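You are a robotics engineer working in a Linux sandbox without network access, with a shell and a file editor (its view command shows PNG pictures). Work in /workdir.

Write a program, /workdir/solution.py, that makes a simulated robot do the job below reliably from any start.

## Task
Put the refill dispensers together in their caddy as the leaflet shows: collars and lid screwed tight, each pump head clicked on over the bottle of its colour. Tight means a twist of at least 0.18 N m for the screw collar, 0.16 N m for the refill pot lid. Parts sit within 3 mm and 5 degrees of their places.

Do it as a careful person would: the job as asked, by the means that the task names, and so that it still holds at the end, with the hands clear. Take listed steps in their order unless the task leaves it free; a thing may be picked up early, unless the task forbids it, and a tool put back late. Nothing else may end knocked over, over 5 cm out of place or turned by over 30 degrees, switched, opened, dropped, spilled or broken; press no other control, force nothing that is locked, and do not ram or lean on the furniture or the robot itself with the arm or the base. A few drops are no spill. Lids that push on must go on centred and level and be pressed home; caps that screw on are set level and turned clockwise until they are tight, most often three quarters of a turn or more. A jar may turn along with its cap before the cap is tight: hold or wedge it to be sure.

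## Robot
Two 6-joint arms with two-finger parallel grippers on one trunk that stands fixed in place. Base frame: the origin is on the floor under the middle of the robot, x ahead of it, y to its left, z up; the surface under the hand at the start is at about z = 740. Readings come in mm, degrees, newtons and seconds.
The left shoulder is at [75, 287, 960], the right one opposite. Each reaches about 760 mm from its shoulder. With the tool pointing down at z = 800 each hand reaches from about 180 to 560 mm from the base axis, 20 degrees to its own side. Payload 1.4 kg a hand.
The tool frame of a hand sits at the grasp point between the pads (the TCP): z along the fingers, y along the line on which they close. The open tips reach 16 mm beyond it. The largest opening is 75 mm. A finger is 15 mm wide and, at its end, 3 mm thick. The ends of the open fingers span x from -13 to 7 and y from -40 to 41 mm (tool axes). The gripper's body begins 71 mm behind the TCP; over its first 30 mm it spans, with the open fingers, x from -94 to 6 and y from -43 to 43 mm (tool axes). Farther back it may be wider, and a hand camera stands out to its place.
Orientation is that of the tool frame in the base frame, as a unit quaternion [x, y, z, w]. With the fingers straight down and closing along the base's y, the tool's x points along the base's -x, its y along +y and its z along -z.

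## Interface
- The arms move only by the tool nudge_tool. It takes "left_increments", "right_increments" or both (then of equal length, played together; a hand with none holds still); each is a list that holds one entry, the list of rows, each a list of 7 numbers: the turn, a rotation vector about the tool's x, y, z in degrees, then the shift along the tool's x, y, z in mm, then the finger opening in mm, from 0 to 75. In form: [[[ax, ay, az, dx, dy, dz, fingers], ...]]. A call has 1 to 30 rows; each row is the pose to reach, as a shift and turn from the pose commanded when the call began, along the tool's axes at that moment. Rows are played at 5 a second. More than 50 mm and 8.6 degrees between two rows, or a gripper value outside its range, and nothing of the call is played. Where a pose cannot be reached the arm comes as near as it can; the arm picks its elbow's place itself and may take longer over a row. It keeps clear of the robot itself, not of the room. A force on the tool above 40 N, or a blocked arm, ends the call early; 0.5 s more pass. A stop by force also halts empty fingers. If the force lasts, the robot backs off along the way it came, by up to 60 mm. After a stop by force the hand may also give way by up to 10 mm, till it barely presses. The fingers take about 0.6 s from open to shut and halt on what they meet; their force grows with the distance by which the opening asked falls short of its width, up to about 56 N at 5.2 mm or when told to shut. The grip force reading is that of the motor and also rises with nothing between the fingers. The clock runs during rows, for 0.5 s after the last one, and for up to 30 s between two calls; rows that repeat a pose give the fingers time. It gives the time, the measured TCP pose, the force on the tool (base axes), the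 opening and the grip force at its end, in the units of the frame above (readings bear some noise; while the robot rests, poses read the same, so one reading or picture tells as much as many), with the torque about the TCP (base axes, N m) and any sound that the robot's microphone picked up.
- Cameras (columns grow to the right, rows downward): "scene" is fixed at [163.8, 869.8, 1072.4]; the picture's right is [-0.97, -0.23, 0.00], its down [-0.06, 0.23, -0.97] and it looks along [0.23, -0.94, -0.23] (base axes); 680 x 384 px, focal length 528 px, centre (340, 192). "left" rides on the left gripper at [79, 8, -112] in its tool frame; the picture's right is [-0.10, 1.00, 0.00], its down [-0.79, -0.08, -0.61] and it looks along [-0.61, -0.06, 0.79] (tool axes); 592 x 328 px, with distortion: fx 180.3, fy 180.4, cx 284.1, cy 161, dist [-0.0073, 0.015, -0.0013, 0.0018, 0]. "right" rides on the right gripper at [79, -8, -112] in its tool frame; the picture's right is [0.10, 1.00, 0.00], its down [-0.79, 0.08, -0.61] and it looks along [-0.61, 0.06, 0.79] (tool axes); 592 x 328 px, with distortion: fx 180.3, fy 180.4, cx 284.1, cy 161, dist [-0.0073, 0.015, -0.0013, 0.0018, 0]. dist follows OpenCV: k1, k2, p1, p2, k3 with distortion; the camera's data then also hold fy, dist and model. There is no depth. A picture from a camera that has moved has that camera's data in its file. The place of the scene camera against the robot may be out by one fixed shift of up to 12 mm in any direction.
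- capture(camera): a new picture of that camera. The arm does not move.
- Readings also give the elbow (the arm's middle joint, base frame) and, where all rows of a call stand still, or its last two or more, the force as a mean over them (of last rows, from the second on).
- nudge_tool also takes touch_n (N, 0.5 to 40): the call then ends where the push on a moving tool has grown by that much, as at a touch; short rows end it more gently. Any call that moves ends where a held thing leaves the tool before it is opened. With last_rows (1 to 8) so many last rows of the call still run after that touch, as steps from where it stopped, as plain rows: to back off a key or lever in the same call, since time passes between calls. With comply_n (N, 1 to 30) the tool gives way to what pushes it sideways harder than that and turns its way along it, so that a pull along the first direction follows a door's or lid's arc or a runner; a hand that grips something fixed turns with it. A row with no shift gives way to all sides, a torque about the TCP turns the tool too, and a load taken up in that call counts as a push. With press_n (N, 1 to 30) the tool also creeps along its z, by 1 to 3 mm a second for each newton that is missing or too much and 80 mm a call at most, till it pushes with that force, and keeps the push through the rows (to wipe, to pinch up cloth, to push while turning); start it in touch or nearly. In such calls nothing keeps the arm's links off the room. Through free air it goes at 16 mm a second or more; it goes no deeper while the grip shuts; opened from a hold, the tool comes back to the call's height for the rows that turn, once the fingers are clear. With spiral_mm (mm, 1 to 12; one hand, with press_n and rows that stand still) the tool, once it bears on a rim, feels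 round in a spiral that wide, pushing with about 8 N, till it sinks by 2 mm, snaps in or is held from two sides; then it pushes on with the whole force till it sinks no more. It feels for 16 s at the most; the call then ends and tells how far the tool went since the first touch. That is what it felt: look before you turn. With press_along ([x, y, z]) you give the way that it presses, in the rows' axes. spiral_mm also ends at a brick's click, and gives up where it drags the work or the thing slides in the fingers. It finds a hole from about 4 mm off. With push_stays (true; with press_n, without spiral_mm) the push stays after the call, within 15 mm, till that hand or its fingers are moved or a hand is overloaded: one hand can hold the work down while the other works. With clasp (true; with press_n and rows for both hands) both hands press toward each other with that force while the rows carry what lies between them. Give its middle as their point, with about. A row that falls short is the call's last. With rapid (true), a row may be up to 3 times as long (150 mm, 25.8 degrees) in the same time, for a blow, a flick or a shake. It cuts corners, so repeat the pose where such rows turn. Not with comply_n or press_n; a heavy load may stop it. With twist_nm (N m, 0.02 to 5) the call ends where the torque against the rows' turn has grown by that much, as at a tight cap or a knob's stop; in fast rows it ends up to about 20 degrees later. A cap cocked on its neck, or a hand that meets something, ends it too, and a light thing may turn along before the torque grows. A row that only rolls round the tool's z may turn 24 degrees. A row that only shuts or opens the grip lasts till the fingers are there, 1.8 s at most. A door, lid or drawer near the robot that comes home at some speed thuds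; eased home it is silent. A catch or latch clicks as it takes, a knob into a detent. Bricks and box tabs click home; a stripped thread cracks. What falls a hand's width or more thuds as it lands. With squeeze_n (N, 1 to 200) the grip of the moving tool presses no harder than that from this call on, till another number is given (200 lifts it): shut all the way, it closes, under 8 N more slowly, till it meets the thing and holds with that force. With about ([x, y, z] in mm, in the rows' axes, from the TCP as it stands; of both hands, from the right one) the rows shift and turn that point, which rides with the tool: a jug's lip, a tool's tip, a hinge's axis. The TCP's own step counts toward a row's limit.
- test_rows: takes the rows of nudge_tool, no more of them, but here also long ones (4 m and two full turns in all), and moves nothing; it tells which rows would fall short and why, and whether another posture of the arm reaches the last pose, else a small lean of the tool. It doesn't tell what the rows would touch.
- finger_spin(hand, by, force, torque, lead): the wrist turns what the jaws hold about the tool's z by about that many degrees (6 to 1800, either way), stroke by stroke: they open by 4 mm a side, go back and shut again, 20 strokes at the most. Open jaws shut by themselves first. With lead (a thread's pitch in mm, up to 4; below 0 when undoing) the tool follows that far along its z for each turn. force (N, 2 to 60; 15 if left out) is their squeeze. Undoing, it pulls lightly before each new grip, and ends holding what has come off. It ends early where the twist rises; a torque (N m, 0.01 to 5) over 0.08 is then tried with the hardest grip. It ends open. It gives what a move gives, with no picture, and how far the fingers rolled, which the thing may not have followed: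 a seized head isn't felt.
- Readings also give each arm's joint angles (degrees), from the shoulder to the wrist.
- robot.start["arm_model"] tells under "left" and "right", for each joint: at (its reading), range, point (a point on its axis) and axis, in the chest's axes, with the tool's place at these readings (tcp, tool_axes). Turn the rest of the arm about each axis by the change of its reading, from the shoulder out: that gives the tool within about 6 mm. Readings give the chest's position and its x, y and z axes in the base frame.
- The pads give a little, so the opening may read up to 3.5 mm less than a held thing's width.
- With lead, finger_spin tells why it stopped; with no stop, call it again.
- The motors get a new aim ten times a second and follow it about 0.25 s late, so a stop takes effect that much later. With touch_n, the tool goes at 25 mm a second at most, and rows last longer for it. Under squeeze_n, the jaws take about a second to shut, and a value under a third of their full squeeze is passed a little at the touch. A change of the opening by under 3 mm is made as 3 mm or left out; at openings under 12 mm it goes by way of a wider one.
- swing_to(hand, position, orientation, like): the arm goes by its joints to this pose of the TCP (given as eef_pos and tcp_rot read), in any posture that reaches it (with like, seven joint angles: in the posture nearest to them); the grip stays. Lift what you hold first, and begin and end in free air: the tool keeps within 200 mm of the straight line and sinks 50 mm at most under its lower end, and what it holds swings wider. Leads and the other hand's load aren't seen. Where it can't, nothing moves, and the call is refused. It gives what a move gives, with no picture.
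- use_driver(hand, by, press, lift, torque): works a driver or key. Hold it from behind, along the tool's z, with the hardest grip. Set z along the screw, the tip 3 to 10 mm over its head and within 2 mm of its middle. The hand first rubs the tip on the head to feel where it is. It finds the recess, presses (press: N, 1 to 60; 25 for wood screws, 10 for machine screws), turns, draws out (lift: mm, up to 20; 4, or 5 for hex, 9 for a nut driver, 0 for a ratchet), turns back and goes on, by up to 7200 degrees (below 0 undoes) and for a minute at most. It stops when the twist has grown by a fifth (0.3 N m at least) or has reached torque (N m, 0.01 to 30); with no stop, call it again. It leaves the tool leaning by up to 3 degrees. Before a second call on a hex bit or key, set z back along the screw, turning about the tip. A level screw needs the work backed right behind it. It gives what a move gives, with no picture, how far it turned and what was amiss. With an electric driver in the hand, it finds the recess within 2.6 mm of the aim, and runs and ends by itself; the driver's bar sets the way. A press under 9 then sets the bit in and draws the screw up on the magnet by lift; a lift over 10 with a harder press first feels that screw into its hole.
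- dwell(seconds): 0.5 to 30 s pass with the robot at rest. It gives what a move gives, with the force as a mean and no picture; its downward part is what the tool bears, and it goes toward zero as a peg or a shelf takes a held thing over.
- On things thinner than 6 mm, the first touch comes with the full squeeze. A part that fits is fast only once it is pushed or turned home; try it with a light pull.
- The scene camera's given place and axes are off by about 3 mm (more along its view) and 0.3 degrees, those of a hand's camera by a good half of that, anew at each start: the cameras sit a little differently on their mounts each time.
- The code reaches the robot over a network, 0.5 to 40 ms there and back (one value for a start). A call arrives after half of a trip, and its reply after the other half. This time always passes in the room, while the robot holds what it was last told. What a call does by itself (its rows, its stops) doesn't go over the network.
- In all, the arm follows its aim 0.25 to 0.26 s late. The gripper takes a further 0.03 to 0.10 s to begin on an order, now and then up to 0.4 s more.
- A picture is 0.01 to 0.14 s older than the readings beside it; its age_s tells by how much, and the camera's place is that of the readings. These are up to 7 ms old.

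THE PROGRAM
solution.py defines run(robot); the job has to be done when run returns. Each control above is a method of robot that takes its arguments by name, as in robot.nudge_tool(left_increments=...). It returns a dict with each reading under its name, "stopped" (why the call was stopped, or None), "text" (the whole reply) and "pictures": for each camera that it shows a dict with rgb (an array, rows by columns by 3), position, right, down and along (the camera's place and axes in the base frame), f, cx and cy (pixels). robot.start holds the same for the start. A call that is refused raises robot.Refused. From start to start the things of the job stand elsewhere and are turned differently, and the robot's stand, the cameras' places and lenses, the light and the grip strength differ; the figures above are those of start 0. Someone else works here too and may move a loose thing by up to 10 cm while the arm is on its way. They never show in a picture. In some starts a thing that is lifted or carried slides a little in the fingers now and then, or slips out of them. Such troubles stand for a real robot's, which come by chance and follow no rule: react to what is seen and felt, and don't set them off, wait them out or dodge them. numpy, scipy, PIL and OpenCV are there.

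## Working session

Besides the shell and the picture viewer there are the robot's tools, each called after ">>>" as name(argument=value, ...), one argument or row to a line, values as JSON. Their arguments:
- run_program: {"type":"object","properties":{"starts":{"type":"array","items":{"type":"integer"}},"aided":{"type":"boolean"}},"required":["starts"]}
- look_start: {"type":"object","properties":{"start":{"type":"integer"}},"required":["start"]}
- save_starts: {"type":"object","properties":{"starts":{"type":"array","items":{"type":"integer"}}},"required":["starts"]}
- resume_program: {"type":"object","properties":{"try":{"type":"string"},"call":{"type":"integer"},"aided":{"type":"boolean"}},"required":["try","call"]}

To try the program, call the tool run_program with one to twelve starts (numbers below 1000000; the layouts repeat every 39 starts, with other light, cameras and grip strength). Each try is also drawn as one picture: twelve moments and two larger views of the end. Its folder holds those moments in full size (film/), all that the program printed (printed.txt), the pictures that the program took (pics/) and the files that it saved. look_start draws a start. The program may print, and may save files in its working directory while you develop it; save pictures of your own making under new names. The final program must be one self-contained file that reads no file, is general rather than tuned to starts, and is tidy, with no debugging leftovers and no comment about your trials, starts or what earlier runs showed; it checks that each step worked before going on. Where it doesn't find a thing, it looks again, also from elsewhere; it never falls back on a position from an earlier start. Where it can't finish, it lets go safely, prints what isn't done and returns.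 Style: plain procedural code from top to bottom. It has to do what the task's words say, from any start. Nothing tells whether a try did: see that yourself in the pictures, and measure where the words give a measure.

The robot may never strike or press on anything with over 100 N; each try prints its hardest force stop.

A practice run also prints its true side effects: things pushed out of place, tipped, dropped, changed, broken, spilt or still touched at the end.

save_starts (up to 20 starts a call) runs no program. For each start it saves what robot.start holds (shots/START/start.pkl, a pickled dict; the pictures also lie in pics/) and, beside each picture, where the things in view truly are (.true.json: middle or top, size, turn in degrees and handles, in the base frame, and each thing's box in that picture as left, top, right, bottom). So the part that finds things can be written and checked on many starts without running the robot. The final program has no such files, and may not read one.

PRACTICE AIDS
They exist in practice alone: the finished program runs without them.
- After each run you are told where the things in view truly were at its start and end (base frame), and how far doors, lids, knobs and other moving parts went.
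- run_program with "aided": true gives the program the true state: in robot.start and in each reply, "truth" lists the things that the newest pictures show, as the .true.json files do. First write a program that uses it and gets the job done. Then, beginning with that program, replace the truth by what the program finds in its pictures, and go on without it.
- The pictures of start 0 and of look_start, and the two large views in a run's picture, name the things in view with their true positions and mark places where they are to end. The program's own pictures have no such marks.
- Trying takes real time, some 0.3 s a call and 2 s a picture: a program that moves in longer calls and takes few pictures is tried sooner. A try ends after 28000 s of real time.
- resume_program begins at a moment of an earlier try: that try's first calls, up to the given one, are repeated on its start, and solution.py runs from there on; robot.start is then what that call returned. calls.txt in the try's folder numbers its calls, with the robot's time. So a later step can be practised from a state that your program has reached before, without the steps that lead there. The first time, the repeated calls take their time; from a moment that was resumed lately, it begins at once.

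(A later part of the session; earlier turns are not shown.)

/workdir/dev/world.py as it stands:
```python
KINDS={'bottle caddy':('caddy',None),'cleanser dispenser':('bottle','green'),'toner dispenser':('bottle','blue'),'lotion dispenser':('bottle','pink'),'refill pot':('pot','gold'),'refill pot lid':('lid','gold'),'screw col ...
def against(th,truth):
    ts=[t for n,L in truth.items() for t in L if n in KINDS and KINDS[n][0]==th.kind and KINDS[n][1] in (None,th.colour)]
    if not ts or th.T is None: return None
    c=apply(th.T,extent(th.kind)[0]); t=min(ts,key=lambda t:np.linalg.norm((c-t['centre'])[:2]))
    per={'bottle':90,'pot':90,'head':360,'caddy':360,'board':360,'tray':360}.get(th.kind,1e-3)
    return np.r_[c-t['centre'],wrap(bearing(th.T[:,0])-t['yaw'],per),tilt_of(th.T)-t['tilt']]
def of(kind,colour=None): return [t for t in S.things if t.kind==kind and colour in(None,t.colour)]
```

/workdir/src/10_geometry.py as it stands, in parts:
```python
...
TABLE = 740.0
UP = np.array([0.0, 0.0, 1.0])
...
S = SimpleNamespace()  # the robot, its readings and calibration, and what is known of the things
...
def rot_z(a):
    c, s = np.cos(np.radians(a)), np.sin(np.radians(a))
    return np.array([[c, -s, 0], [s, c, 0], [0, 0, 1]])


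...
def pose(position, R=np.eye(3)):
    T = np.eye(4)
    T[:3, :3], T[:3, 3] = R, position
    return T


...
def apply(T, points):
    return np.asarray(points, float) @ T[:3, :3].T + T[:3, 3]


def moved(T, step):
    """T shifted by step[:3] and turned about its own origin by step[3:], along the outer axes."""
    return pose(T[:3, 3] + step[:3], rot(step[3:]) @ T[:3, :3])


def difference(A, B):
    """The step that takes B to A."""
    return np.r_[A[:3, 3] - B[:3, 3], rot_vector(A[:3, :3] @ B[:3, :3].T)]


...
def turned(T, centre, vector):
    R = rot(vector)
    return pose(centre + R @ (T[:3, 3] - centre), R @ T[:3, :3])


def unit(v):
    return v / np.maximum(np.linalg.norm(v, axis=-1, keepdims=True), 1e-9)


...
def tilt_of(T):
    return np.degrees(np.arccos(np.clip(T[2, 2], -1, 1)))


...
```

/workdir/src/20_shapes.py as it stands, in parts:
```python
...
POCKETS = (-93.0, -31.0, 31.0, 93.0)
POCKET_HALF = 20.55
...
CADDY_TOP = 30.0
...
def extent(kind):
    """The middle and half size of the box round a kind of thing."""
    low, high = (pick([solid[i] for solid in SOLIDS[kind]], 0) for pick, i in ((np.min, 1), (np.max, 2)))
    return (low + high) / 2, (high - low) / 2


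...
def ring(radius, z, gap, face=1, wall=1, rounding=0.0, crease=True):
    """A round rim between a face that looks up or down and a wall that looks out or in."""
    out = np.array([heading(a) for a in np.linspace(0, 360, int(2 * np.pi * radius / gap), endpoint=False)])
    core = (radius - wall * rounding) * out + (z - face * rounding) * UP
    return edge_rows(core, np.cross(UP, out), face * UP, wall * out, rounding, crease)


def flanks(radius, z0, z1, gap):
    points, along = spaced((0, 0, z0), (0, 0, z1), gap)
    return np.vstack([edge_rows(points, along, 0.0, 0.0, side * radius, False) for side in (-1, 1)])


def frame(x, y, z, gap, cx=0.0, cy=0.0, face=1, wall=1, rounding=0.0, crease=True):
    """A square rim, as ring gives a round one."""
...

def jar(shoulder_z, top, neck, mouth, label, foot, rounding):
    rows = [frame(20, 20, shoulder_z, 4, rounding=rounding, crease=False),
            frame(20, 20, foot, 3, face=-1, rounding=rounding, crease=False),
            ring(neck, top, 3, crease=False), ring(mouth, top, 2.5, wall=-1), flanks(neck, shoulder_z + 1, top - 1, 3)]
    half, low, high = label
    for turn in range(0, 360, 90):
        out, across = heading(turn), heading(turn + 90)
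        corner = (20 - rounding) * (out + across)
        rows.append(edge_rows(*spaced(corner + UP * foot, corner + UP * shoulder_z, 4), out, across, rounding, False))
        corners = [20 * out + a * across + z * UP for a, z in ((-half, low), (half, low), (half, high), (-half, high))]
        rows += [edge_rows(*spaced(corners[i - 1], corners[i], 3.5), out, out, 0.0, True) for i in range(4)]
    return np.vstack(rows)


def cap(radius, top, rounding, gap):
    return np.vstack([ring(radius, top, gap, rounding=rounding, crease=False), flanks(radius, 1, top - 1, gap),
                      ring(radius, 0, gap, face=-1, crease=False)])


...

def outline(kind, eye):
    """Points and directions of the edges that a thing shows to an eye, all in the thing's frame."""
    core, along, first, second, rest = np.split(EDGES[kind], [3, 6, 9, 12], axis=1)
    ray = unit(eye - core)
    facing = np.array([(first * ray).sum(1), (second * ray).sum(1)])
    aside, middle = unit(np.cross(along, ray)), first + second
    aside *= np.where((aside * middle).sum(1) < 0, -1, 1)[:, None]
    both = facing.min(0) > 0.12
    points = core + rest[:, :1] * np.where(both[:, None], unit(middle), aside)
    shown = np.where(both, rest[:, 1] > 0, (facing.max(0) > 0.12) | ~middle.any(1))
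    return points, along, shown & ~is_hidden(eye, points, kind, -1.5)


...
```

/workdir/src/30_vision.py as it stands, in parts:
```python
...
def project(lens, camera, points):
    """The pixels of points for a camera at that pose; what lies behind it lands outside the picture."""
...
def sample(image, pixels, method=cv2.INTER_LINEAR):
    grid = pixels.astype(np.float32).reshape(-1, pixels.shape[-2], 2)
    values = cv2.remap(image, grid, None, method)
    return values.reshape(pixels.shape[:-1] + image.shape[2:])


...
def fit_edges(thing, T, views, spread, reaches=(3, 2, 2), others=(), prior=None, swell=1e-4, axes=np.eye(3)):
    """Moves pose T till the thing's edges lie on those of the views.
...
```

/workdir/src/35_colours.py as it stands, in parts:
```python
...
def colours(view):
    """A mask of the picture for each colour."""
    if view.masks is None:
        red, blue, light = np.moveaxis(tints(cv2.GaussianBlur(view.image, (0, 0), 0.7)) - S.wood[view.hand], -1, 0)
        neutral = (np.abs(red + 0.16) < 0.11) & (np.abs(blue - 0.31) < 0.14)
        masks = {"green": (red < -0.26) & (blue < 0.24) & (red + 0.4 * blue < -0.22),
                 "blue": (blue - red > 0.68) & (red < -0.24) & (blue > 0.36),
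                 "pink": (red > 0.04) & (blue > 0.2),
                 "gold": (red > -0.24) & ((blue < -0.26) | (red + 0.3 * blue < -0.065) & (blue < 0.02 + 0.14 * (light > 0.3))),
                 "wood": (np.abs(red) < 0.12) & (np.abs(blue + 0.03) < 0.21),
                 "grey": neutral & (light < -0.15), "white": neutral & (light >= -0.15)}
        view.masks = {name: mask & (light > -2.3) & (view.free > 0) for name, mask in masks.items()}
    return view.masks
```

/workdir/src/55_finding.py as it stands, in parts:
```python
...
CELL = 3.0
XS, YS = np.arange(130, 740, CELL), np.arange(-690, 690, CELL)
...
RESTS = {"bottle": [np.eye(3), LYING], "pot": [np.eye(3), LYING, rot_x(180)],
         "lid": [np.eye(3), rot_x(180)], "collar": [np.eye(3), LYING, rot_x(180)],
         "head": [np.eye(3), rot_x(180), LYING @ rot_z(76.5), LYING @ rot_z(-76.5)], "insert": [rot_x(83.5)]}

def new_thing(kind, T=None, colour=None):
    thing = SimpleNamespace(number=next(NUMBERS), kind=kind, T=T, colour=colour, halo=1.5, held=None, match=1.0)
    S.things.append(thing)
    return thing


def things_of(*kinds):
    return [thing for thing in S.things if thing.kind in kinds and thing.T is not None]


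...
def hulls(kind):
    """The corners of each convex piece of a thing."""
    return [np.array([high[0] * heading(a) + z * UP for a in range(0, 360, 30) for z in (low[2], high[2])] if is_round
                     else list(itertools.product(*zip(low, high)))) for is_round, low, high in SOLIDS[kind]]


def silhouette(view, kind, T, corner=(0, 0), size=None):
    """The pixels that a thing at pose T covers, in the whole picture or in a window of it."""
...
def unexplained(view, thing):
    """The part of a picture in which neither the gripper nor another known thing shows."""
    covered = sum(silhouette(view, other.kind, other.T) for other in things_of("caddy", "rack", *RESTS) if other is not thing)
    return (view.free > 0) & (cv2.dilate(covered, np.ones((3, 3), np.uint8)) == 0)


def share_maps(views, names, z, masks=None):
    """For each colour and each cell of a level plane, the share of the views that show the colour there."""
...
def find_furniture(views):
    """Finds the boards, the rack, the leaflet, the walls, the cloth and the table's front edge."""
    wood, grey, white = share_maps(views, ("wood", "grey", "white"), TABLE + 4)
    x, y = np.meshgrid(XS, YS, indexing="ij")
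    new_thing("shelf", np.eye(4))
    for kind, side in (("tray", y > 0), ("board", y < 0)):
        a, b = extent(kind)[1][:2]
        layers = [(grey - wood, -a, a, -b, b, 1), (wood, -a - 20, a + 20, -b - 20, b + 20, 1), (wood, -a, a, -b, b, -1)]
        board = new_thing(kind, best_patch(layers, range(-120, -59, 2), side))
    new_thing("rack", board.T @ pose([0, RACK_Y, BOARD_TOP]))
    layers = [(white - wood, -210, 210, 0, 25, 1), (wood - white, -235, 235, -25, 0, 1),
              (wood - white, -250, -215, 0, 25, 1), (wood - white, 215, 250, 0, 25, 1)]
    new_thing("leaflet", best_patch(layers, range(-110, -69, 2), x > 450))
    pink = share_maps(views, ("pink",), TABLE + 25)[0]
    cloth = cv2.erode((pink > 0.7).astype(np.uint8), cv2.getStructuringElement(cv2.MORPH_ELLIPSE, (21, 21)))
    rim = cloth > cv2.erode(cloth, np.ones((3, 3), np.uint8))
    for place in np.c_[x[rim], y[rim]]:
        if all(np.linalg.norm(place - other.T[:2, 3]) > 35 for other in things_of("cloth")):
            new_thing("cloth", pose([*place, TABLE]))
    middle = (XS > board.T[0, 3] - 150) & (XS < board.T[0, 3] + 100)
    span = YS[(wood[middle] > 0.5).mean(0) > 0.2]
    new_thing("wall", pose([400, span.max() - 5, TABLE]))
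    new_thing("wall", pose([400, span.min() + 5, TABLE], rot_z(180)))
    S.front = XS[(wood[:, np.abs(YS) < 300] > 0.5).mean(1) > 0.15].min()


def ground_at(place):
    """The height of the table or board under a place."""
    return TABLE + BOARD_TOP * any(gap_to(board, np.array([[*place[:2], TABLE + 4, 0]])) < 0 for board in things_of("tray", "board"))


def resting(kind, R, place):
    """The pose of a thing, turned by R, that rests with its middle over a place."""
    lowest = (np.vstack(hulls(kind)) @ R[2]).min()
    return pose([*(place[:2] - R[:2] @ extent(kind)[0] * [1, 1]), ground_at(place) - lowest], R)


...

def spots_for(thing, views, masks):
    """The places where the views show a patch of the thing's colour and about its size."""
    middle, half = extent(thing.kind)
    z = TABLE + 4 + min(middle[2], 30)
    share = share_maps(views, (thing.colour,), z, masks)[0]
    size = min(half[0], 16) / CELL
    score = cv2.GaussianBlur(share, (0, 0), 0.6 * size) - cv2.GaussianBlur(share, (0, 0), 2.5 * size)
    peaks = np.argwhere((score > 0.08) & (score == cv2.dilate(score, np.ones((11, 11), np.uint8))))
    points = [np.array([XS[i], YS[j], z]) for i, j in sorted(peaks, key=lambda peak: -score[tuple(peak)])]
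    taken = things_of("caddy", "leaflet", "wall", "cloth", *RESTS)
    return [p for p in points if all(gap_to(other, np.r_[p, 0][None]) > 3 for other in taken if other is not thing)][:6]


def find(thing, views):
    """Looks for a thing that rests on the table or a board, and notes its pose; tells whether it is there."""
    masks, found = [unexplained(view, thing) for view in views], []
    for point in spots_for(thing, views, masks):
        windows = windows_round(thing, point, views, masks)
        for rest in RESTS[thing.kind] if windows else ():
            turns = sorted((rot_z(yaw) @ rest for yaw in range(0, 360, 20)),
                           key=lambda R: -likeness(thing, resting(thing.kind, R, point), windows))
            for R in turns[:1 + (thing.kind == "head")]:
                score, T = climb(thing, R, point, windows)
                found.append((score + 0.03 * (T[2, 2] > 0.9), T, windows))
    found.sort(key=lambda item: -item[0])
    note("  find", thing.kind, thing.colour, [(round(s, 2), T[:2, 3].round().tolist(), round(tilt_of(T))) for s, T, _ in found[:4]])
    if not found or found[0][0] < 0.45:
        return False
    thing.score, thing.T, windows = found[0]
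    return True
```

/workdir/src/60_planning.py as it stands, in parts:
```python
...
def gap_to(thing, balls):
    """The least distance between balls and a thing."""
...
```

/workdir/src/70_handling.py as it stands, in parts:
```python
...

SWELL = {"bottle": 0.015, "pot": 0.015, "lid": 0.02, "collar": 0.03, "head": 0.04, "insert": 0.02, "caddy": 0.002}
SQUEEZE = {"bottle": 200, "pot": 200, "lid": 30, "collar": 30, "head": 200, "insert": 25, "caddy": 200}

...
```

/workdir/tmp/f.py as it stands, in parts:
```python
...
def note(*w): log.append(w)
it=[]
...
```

View /workdir/tmp/a.png

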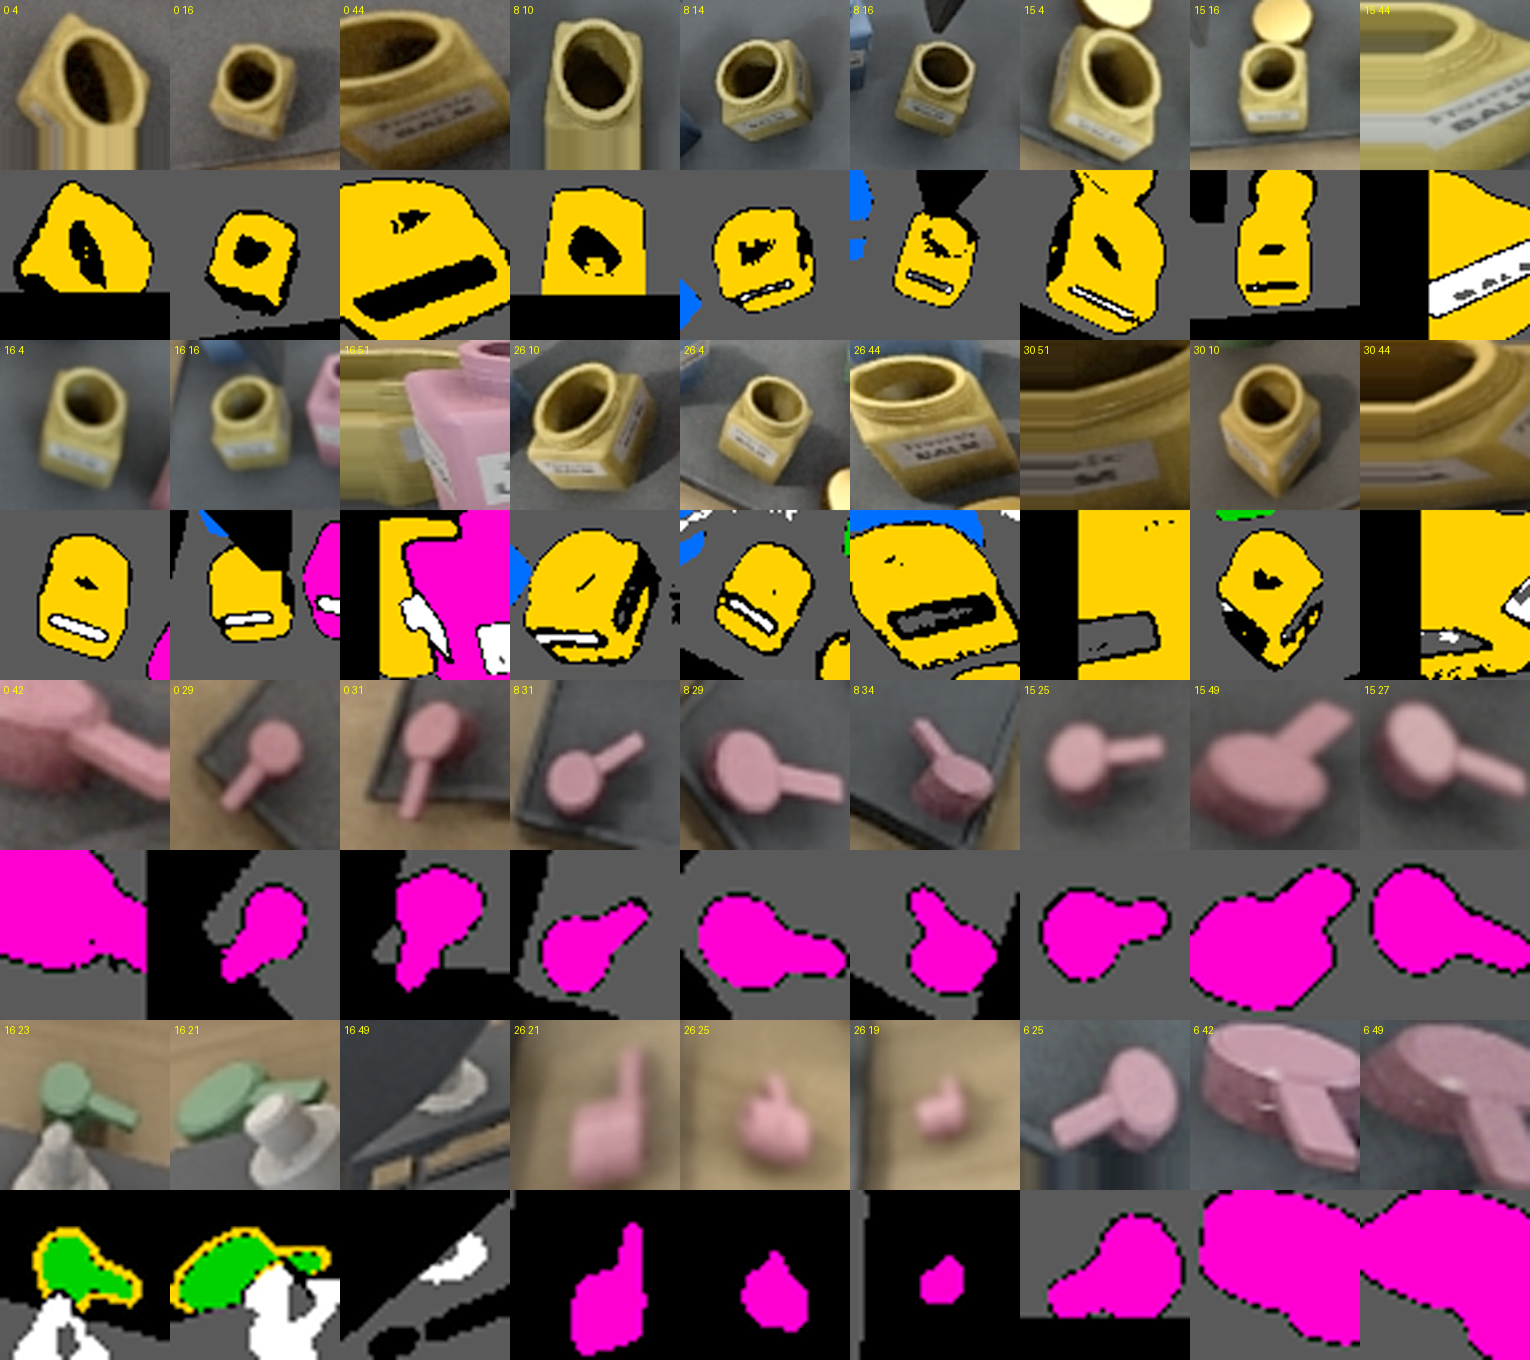

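```bash
cd /workdir; rm -f tmp/a.png; export OMP_NUM_THREADS=1 OPENBLAS_NUM_THREADS=1
python3 - <<'E'
p='src/35_colours.py'; s=open(p).read()
s=s.replace('''        view.masks = {''','''        masks["gold"] = cv2.morphologyEx(masks["gold"].astype(np.uint8), cv2.MORPH_OPEN, np.ones((3, 3), np.uint8)) > 0
        view.masks = {''')
open(p,'w').write(s)
p='src/55_finding.py'; s=open(p).read()
a=s.index('def resting('); b=s.index('def spots_for')
s=s[:a]+'''def middle_of(kind):
    return UP * extent(kind)[0][2]


def resting(kind, R, place):
    """The pose of a thing, turned by R, that rests with its middle over a place."""
    lowest = (np.vstack(hulls(kind)) @ R[2]).min()
    return pose([*(place[:2] - R[:2] @ middle_of(kind)), ground_at(place) - lowest], R)


def likeness(thing, T, windows):
    """How well a thing at pose T covers its colour in the windows, from 0 to 1; each may be a little off."""
    both = either = 0.0
    for w in windows:
        shape = silhouette(w.view, thing.kind, T, w.corner, w.open.shape) > 0
        overlaps = cv2.matchTemplate(w.padded, shape.astype(np.float32), cv2.TM_CCORR)
        overlap = (overlaps * w.discount).max()
        both += w.weight * overlap
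        either += w.weight * (np.count_nonzero(shape & w.open) + w.area - overlap)
    return min(both / max(either, 1e-9), 1.0)


def windows_round(thing, point, views, masks):
    """The best few views of a point, each cut down to what lies near it."""
    windows, radius = [], np.linalg.norm(np.vstack(hulls(thing.kind)) - middle_of(thing.kind), axis=1).max() + 7
    cross = np.vstack([np.eye(3), -np.eye(3)])
    for view, mask in zip(views, masks):
        ray = point - view.camera[:3, 3]
        distance, squareness = np.linalg.norm(ray), unit(ray) @ view.camera[:3, 2] * -unit(ray)[2]
        around = project(view.lens, view.camera, point + radius * cross @ view.camera[:3, :3].T)
        low, high = np.clip([around.min(0), around.max(0) + 1], 0, mask.shape[::-1]).astype(int)
        core = sample(mask.astype(np.float32), project(view.lens, view.camera, point + 0.35 * radius * cross)).mean()
        if core > 0.6 and squareness > 0.25 and (high - low).min() > 4:
            cut = np.s_[low[1]:high[1], low[0]:high[0]]
            colour = (colours(view)[thing.colour] & mask)[cut].astype(np.uint8)
            gap = int((3600 if thing.kind in ("bottle", "pot") else 400) / distance) // 2 * 2 + 1
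            colour = cv2.morphologyEx(np.pad(colour, gap), cv2.MORPH_CLOSE, np.ones((gap, gap), np.uint8))[gap:-gap, gap:-gap] & mask[cut]
            shifts = np.arange(-3, 4) * distance / view.lens["f"]
            windows.append(SimpleNamespace(view=view, corner=low, open=mask[cut], padded=np.pad(colour, 3).astype(np.float32),
                                           area=np.count_nonzero(colour), rank=distance / (core ** 2 * squareness),
                                           discount=1 - 0.004 * np.add.outer(shifts ** 2, shifts ** 2),
                                           weight=(core * squareness) ** 2 / np.prod(np.ptp(around, axis=0)) / distance))
    return sorted(windows, key=lambda w: w.rank)[:4]


def climb(thing, R, place, windows):
    """Shifts and turns a resting thing for as long as it covers its colour better."""
    x = np.array([place[0], place[1], 0.0])
    best = likeness(thing, resting(thing.kind, R, x), windows)
    for size in (5, 2.5, 1.2):
        for step in size * np.vstack([np.diag([1, 1, 3]), np.diag([-1, -1, -3])]):
            for _ in range(4):
                score = likeness(thing, resting(thing.kind, rot_z((x + step)[2]) @ R, x + step), windows)
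                if score <= best:
                    break
                x, best = x + step, score
    return best, resting(thing.kind, rot_z(x[2]) @ R, x)


'''+s[b:]
s=s.replace('''    middle = (XS > board''','''    wood[:, ~np.isin(YS, YS)] = 0
    middle = (XS > board''') if 0 else s
s=s.replace('''    span = YS[(wood[middle] > 0.5).mean(0) > 0.2]
    new_thing("wall", pose([400, span.max() - 5, TABLE]))
    new_thing("wall", pose([400, span.min() + 5, TABLE], rot_z(180)))
    S.front = XS[(wood[:, np.abs(YS) < 300] > 0.5).mean(1) > 0.15].min()
''','''    walled = ((grey + white)[middle] > 0.5).mean(0) > 0.6
    for turn, side, near in ((0, 1, things_of("tray")[0]), (180, -1, board)):
        beyond = side * YS[walled & (side * (YS - near.T[1, 3]) > 150)]
        new_thing("wall", pose([400, side * (beyond.min(initial=700) - 8), TABLE], rot_z(turn)))
    S.front = XS[(wood[:, np.abs(YS) < 300] > 0.7).mean(1) > 0.6].min()
''')
a=s.index('    found.sort(key=lambda item: -item[0])')
s=s[:a]+'''    found.sort(key=lambda item: -item[0])
    others, checked = [other for other in things_of("caddy", "rack", *RESTS) if other is not thing], []
    for score, T, windows in found[:4]:
        fits = [fit_edges(thing, T, [w.view], [3, 3, 0.3, 0.1, 0.1, 6], (3, 2, 2), others, None, SWELL[thing.kind]) for w in windows[:3]]
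        match = sum(fit.match * fit.count for fit in fits) / max(sum(fit.count for fit in fits), 1)
        step = np.median([difference(fit.T, T) for fit in fits], 0) * [1, 1, 0, 0, 0, 1]
        checked.append((score + match, score, moved(T, step)))
    checked.sort(key=lambda item: -item[0])
    note("  find", thing.kind, thing.colour, [(round(float(t - s), 2), round(float(s), 2), T[:2, 3].round().tolist(), round(tilt_of(T))) for t, s, T in checked])
    if not checked or checked[0][0] < 1.05:
        return False
    thing.score, _, thing.T = checked[0]
    return True
'''
open(p,'w').write(s)
E
python3 tmp/f.py 0 8 15 16 17 26 2 4 6 9 10 30
```

```text
0 b1.57 b1.58 b1.55 p1.70 l1.76 c1.90 c1.85 c1.84 h1.75 h1.76 h1.69 [[-1.0, 4.0, 0.0], [3.0, -2.0, 0.0]] front 142.0 2 12s
    [-1.66  1.24  0.   22.01  0.  ]   find bottle green [(0.61, 0.77, [505.0, 228.0], 0), (0.41, 0.81, [513.0, 230.0], 0), (0.44, 0.65, [572.0, 210.0], 90), (0.42, 0.66, [567.0, 226.0], 90)]
    [  0.17  -1.23   0.5    0.   180.  ]   find collar gold [(0.98, 0.88, [499.0, -453.0], 180), (0.95, 0.91, [499.0, -453.0], 0), (0.98, 0.77, [363.0, -395.0], 0), (0.77, 0.78, [490.0, -443.0], 90)]
8 b1.38 b1.74 b1.74 p1.84 l1.67 c1.88 c1.86 c1.75 h1.76 h1.70 h1.77 [[2.0, 1.0, 0.0], [2.0, -2.0, -1.0]] front 142.0 2 10s
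    [36.03 -2.86 -8.   -6.01 90.  ]   find pot gold [(0.34, 0.76, [349.0, 326.0], 90), (0.36, 0.67, [370.0, 323.0], 180), (0.28, 0.73, [374.0, 322.0], 0), (0.24, 0.35, [441.0, -173.0], 0)]
    [-8.84  9.37  0.    0.    0.  ]   find lid gold [(0.62, 0.94, [392.0, 329.0], 0), (0.65, 0.91, [392.0, 329.0], 180), (0.62, 0.71, [340.0, 327.0], 0), (0.62, 0.68, [340.0, 327.0], 180)]
    [-23.52 492.94   0.5   -0.   180.  ]   find collar gold [(0.85, 1.0, [405.0, 319.0], 180), (0.77, 1.03, [406.0, 319.0], 0), (0.86, 0.89, [430.0, -248.0], 0), (0.81, 0.92, [431.0, -174.0], 0)]
    [   0.56    1.54    0.    158.93 -180.  ]   find head blue [(0.81, 0.47, [569.0, -348.0], 0), (0.79, 0.47, [569.0, -348.0], 0), (0.41, 0.44, [564.0, -361.0], 90), (0.4, 0.44, [571.0, -344.0], 90)]
15 b1.86 b1.59 b1.59 p1.11 l1.57 c1.85 c1.75 c1.72 h1.68 h1.28 h1.69 [[0.0, 3.0, 0.0], [3.0, 0.0, 0.0]] front 187.0 2 12s
16 b1.70 b1.72 b1.74 p1.80 l1.88 c1.81 c1.77 c1.76 h1.37 h1.61 h1.66 [[3.0, 1.0, 0.0], [0.0, 1.0, 0.0]] front 187.0 2 11s
17 b1.66 b1.76 b1.83 p1.64 l1.92 c1.80 c1.68 c1.63 h1.76 h1.58 h1.70 [[-2.0, 1.0, 0.0], [4.0, -2.0, 0.0]] front 235.0 2 13s
    [  0.07   0.4    0.5   -0.   180.  ]   find collar gold [(0.91, 0.82, [460.0, -135.0], 180), (0.79, 0.85, [460.0, -135.0], 0), (0.8, 0.8, [625.0, -285.0], 0), (0.52, 0.81, [455.0, -142.0], 90)]
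26 b1.16 b1.65 b1.77 p1.72 l1.86 c1.73 c1.69 c1.60 h1.58 h1.54 h1.58 [[2.0, 3.0, 1.0], [1.0, -2.0, 0.0]] front 235.0 2 15s
    [  3.16  -0.01   0.     0.61 180.  ]   find pot gold [(0.63, 0.69, [373.0, 290.0], 180), (0.47, 0.75, [375.0, 291.0], 0), (0.33, 0.64, [386.0, 266.0], 90), (0.28, 0.6, [377.0, 213.0], 0)]
    [ -0.62  -1.97   0.5   -0.   180.  ]   find collar gold [(0.92, 0.86, [571.0, -333.0], 180), (0.88, 0.89, [572.0, -334.0], 0), (0.66, 0.78, [559.0, -333.0], 90)]
2 b1.64 b1.46 b1.27 p1.32 l1.67 c1.86 c1.84 c1.78 h1.71 h1.68 h1.68 [[3.0, 2.0, 0.0], [0.0, -4.0, 0.0]] front 187.0 2 11s
    [8.33 0.95 0.   5.77 0.  ]   find bottle pink [(0.53, 0.78, [569.0, 308.0], 0), (0.39, 0.84, [574.0, 307.0], 0), (0.35, 0.62, [633.0, 296.0], 90), (0.32, 0.6, [623.0, 318.0], 90)]
4 b1.78 b1.62 b1.31 p1.64 l1.91 c1.84 c1.84 c1.76 h1.76 h1.41 h1.66 [[3.0, 0.0, 0.0], [0.0, -3.0, 0.0]] front 145.0 2 12s
    [-1.33  1.67 -2.   83.2  90.  ]   find head blue [(0.87, 0.37, [606.0, -314.0], 90), (0.86, 0.37, [615.0, -298.0], 90), (0.83, 0.37, [613.0, -312.0], 0), (0.83, 0.37, [612.0, -311.0], 0)]
6 b1.56 b1.69 b1.85 p1.85 l1.72 c1.78 c1.77 c1.74 h1.80 h1.23 h1.76 [[1.0, 2.0, 0.0], [0.0, -1.0, -1.0]] front 235.0 2 14s
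9 b1.81 b1.79 b1.76 p1.77 l1.89 c1.86 c1.84 c1.81 h1.72 h1.68 h1.74 [[3.0, 2.0, 1.0], [2.0, -1.0, 1.0]] front 148.0 2 13s
10 b1.79 b1.72 b1.46 p1.80 l1.86 c1.79 c1.75 c1.74 h1.72 h1.79 h1.78 [[1.0, 1.0, 0.0], [4.0, -2.0, 0.0]] front 235.0 2 12s
    [ -5.84  -3.24  -2.   -42.73  90.  ]   find head blue [(0.59, 0.69, [625.0, -288.0], 90), (0.59, 0.69, [622.0, -290.0], 90), (0.5, 0.67, [618.0, -287.0], 0), (0.5, 0.67, [619.0, -287.0], 0)]
30 b1.73 b1.79 b1.43 p1.66 l1.87 c1.85 c1.85 c1.77 h1.81 h1.28 h1.73 [[4.0, 2.0, 0.0], [1.0, -1.0, 0.0]] front 235.0 2 13s
```

```bash
cd /workdir; rm -f tmp/a.png; export OMP_NUM_THREADS=1 OPENBLAS_NUM_THREADS=1
python3 - <<'E'
p='src/20_shapes.py'; s=open(p).read()
a=s.index('def cap('); b=s.index('def outline')
s=s[:a]+'''def cap(radius, top, rounding, bore, gap):
    return np.vstack([ring(radius, top, gap, rounding=rounding, crease=False), flanks(radius, 1, top - 1, gap),
                      ring(radius, 0, gap, face=-1, crease=False), ring(bore, 0, 0.6 * gap, face=-1, wall=-1)])


EDGES = {
    "caddy": np.vstack([frame(POCKET_HALF, POCKET_HALF, CADDY_TOP, 6, cx, wall=-1) for cx in POCKETS]
                       + [frame(128, 38, CADDY_TOP, 9)]),
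    "bottle": jar(79, 94, 11.1, 7.7, (15.45, 40.1, 62.1)),
    "pot": jar(45.3, 56, 17.8, 14.25, (15.5, 24.5, 41)),
    "lid": cap(21.7, 16, 0.5, 18.7, 3),
    "collar": np.vstack([cap(15, 17, 0.3, 12, 2.5), ring(6.25, 17, 1.5, wall=-1)]),
    "head": np.vstack([cap(9, 18, 2.5, 3.2, 1.8), frame(3, 8.5, 11.5, 1.6, cy=-17.5, face=-1, crease=False),
                       frame(3, 8.5, 16, 1.6, cy=-17.5, crease=False)]),
    "insert": np.vstack([flanks(2, 0, 62, 4), flanks(6.5, 62, 80, 3), flanks(6, 81, 96.5, 2), flanks(2.9, 96.5, 108.5, 2),
                         ring(11.25, 80, 2, face=-1, crease=False), ring(11.25, 81, 2, crease=False),
                         ring(6, 96.5, 2, crease=False), ring(2.9, 108.5, 1.5, rounding=0.5, crease=False)]),
}
# By what share blur and shine may make a thing look larger or smaller than it is.
SWELL = {"bottle": 0.015, "pot": 0.015, "lid": 0.02, "collar": 0.03, "head": 0.04, "insert": 0.02, "caddy": 0.002}


'''+s[b:]
s=s.replace("def jar(shoulder_z, top, neck, mouth, label, foot, rounding):","def jar(shoulder_z, top, neck, mouth, label, foot=1.8, rounding=5):")
open(p,'w').write(s)
p='src/70_handling.py'; s=open(p).read()
s=s.replace('''SWELL = {"bottle": 0.015, "pot": 0.015, "lid": 0.02, "collar": 0.03, "head": 0.04, "insert": 0.02, "caddy": 0.002}\n''','')
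open(p,'w').write(s)
p='src/55_finding.py'; s=open(p).read()
a=s.index('def likeness('); b=s.index('def windows_round')
s=s[:a]+'''def likeness(thing, T, windows):
    """How well a thing at pose T matches a patch of its colour in the windows, from 0 to 1; each may be a little off."""
    both = either = 0.0
    for w in windows:
        shape = silhouette(w.view, thing.kind, T, w.corner, w.open.shape)
        inside, around = (cv2.matchTemplate(w.padded, mask.astype(np.float32), cv2.TM_CCORR)
                          for mask in (shape, cv2.dilate(shape, w.margin) - shape))
        shown = np.count_nonzero(shape & w.open)
        best = (w.discount * inside / (shown + around + 1)).argmax()
        both += w.weight * min(inside.flat[best], shown) * w.discount.flat[best]
        either += w.weight * (shown + around.flat[best])
    return both / max(either, 1e-9)


'''+s[b:]
s=s.replace('''area=np.count_nonzero(colour), rank''','''margin=np.ones((int(1000 / distance) * 2 + 3,) * 2, np.uint8), rank''')
a=s.index('def spots_for(')
s=s[:a]+'''def spots_for(thing, views, masks):
    """The places where the views show a patch of the thing's colour and about its size."""
    size, points = min(extent(thing.kind)[1][0], 16) / CELL, []
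    taken = [other for other in things_of("caddy", "leaflet", "wall", "cloth", *RESTS) if other is not thing]
    for z in TABLE + np.array({"bottle": (70, 25), "pot": (50, 25)}.get(thing.kind, (13,))):
        share = share_maps(views, (thing.colour,), z, masks)[0]
        score = cv2.GaussianBlur(share, (0, 0), 0.6 * size) - cv2.GaussianBlur(share, (0, 0), 2.5 * size)
        peaks = np.argwhere((score > 0.08) & (score == cv2.dilate(score, np.ones((11, 11), np.uint8))))
        spots = [np.array([XS[i], YS[j], TABLE + 4 + middle_of(thing.kind)[2]]) for i, j in sorted(peaks, key=lambda p: -score[tuple(p)])]
        points += [spot for spot in spots if all(gap_to(other, np.r_[spot, 0][None]) > 3 for other in taken)
                   and all(np.linalg.norm(spot - point) > 8 for point in points)][:5]
    return points


def edge_match(thing, T, views):
    """The pose near T that the views bear out by their edges, each on its own, and how well they do."""
    others = [other for other in things_of("caddy", "rack", *RESTS) if other is not thing]
    fits = [fit_edges(thing, T, [view], [3, 3, 0.3, 0.1, 0.1, 8], (4, 3, 2, 2), others, None, SWELL[thing.kind]) for view in views]
    step = np.median([difference(fit.T, T) for fit in fits], 0) * [1, 1, 0, 0, 0, 1]
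    return sum(fit.match * fit.count for fit in fits) / (sum(fit.count for fit in fits) + 5), moved(T, step)


def find(thing, views, near=None):
    """Looks for a thing that rests on the table or a board, and notes its pose; tells whether it is there."""
    masks, found, checked = [unexplained(view, thing) for view in views], [], []
    for point in spots_for(thing, views, masks):
        windows = windows_round(thing, point, views, masks)
        for rest in RESTS[thing.kind] if windows and (near is None or np.linalg.norm((point - near)[:2]) < 25) else ():
            turns = sorted((rot_z(yaw) @ rest for yaw in range(0, 360, 20)),
                           key=lambda R: -likeness(thing, resting(thing.kind, R, point), windows))
            found.append((*climb(thing, turns[0], point, windows), windows))
    for score, T, windows in sorted(found, key=lambda item: -item[0])[:5]:
        for yaw in (0, -25, 25) if thing.kind in ("bottle", "pot") else (0,):
            match, fitted = edge_match(thing, turned(T, apply(T, middle_of(thing.kind)), yaw * UP), [w.view for w in windows[:3]])
            checked.append((score + match + UPRIGHT[thing.kind] * (T[2, 2] > 0.9), score, match, fitted))
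    checked.sort(key=lambda item: -item[0])
    note("  find", thing.kind, thing.colour, [(round(float(m), 2), round(float(s), 2), T[:2, 3].round().tolist(), round(tilt_of(T))) for t, s, m, T in checked[:5]])
    if not checked or checked[0][0] < 1.1:
        return False
    thing.score, _, _, thing.T = checked[0]
    return True
'''
s=s.replace('''

def new_thing''','''UPRIGHT = {"bottle": 0.15, "pot": 0.2, "lid": 0.08, "collar": 0.08, "head": 0.04, "insert": 0.0}  # how much likelier that is


def new_thing''',1)
open(p,'w').write(s)
E
python3 tmp/f.py 0 8 15 16 17 26 2 4 6 9 10 30
```

```text
0 b1.73 b1.79 b1.69 p1.87 l1.75 c1.92 c1.89 c1.88 h1.75 h1.72 h1.71 [[-1.0, 4.0, 0.0], [3.0, -2.0, 0.0]] front 142.0 2 23s
8 b1.78 b1.84 b1.71 p2.00 l1.69 c1.92 c1.89 c1.78 h1.77 h1.68 h1.76 [[2.0, 1.0, 0.0], [2.0, -2.0, -1.0]] front 142.0 2 21s
15 b1.97 b1.92 b1.80 p1.96 l1.92 c1.78 c1.74 c1.73 h1.65 h1.26 h1.71 [[0.0, 3.0, 0.0], [3.0, 0.0, 0.0]] front 187.0 2 23s
16 b1.77 b1.85 b1.85 p1.99 l1.91 c1.84 c1.81 c1.79 h1.36 h1.59 h1.63 [[3.0, 1.0, 0.0], [0.0, 1.0, 0.0]] front 187.0 2 24s
17 b1.74 b1.99 b1.94 p1.87 l1.74 c1.82 c1.74 c1.65 h1.73 h1.58 h1.71 [[-2.0, 1.0, 0.0], [4.0, -2.0, 0.0]] front 235.0 2 24s
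26 b1.45 b1.82 b1.87 p1.93 l1.81 c1.68 c1.73 c1.64 h1.60 h1.54 h1.52 [[2.0, 3.0, 1.0], [1.0, -2.0, 0.0]] front 235.0 2 25s
    [ -87.57 -773.14    0.    -12.94    0.  ]   find bottle pink [(0.23, 0.81, [482.0, -549.0], 0), (0.27, 0.77, [479.0, -552.0], 0), (0.28, 0.76, [543.0, -494.0], 0), (0.27, 0.76, [542.0, -493.0], 0), (0.25, 0.77, [480.0, -550.0], 0)]
2 b1.77 b1.58 b1.19 p1.68 l1.55 c1.89 c1.87 c1.81 h1.69 h1.67 h1.66 [[3.0, 2.0, 0.0], [0.0, -4.0, 0.0]] front 187.0 2 22s
    [ -18.02 -750.28    0.    -27.01    0.  ]   find bottle pink [(0.38, 0.79, [543.0, -443.0], 0), (0.37, 0.79, [544.0, -445.0], 0), (0.34, 0.79, [542.0, -443.0], 0), (0.25, 0.78, [481.0, -500.0], 0), (0.23, 0.78, [481.0, -500.0], 0)]
4 b1.79 b1.83 b1.31 p1.79 l1.94 c1.89 c1.86 c1.79 h1.76 h1.41 h1.65 [[3.0, 0.0, 0.0], [0.0, -3.0, 0.0]] front 145.0 2 25s
    None   find head blue [(0.2, 0.57, [103.0, -314.0], 90), (0.2, 0.57, [100.0, -285.0], 90), (0.17, 0.57, [114.0, -294.0], 90), (0.16, 0.56, [108.0, -280.0], 180), (0.14, 0.56, [112.0, -264.0], 90)]
6 b1.79 b1.89 b1.98 p2.01 l1.75 c1.81 c1.80 c1.74 h1.79 - h1.76 [[1.0, 2.0, 0.0], [0.0, -1.0, -1.0]] front 235.0 2 26s
9 b1.92 b1.90 b1.86 p1.95 l1.92 c1.90 c1.86 c1.85 h1.72 h1.67 h1.73 [[3.0, 2.0, 1.0], [2.0, -1.0, 1.0]] front 148.0 2 25s
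10 b1.90 b1.89 b1.79 p1.96 l1.78 c1.81 c1.78 c1.76 h1.75 h1.79 h1.78 [[1.0, 1.0, 0.0], [4.0, -2.0, 0.0]] front 235.0 2 21s
    [ -3.44  -4.2   -2.   -34.52  90.  ]   find head blue [(0.52, 0.72, [626.0, -288.0], 90), (0.53, 0.66, [620.0, -286.0], 0), (0.53, 0.62, [608.0, -282.0], 90), (0.45, 0.67, [619.0, -287.0], 180), (0.14, 0.64, [116.0, -281.0], 90)]
30 b1.85 b1.87 b1.77 p1.83 l1.87 c1.88 c1.88 c1.81 h1.80 h1.24 h1.74 [[4.0, 2.0, 0.0], [1.0, -1.0, 0.0]] front 235.0 2 24s
```

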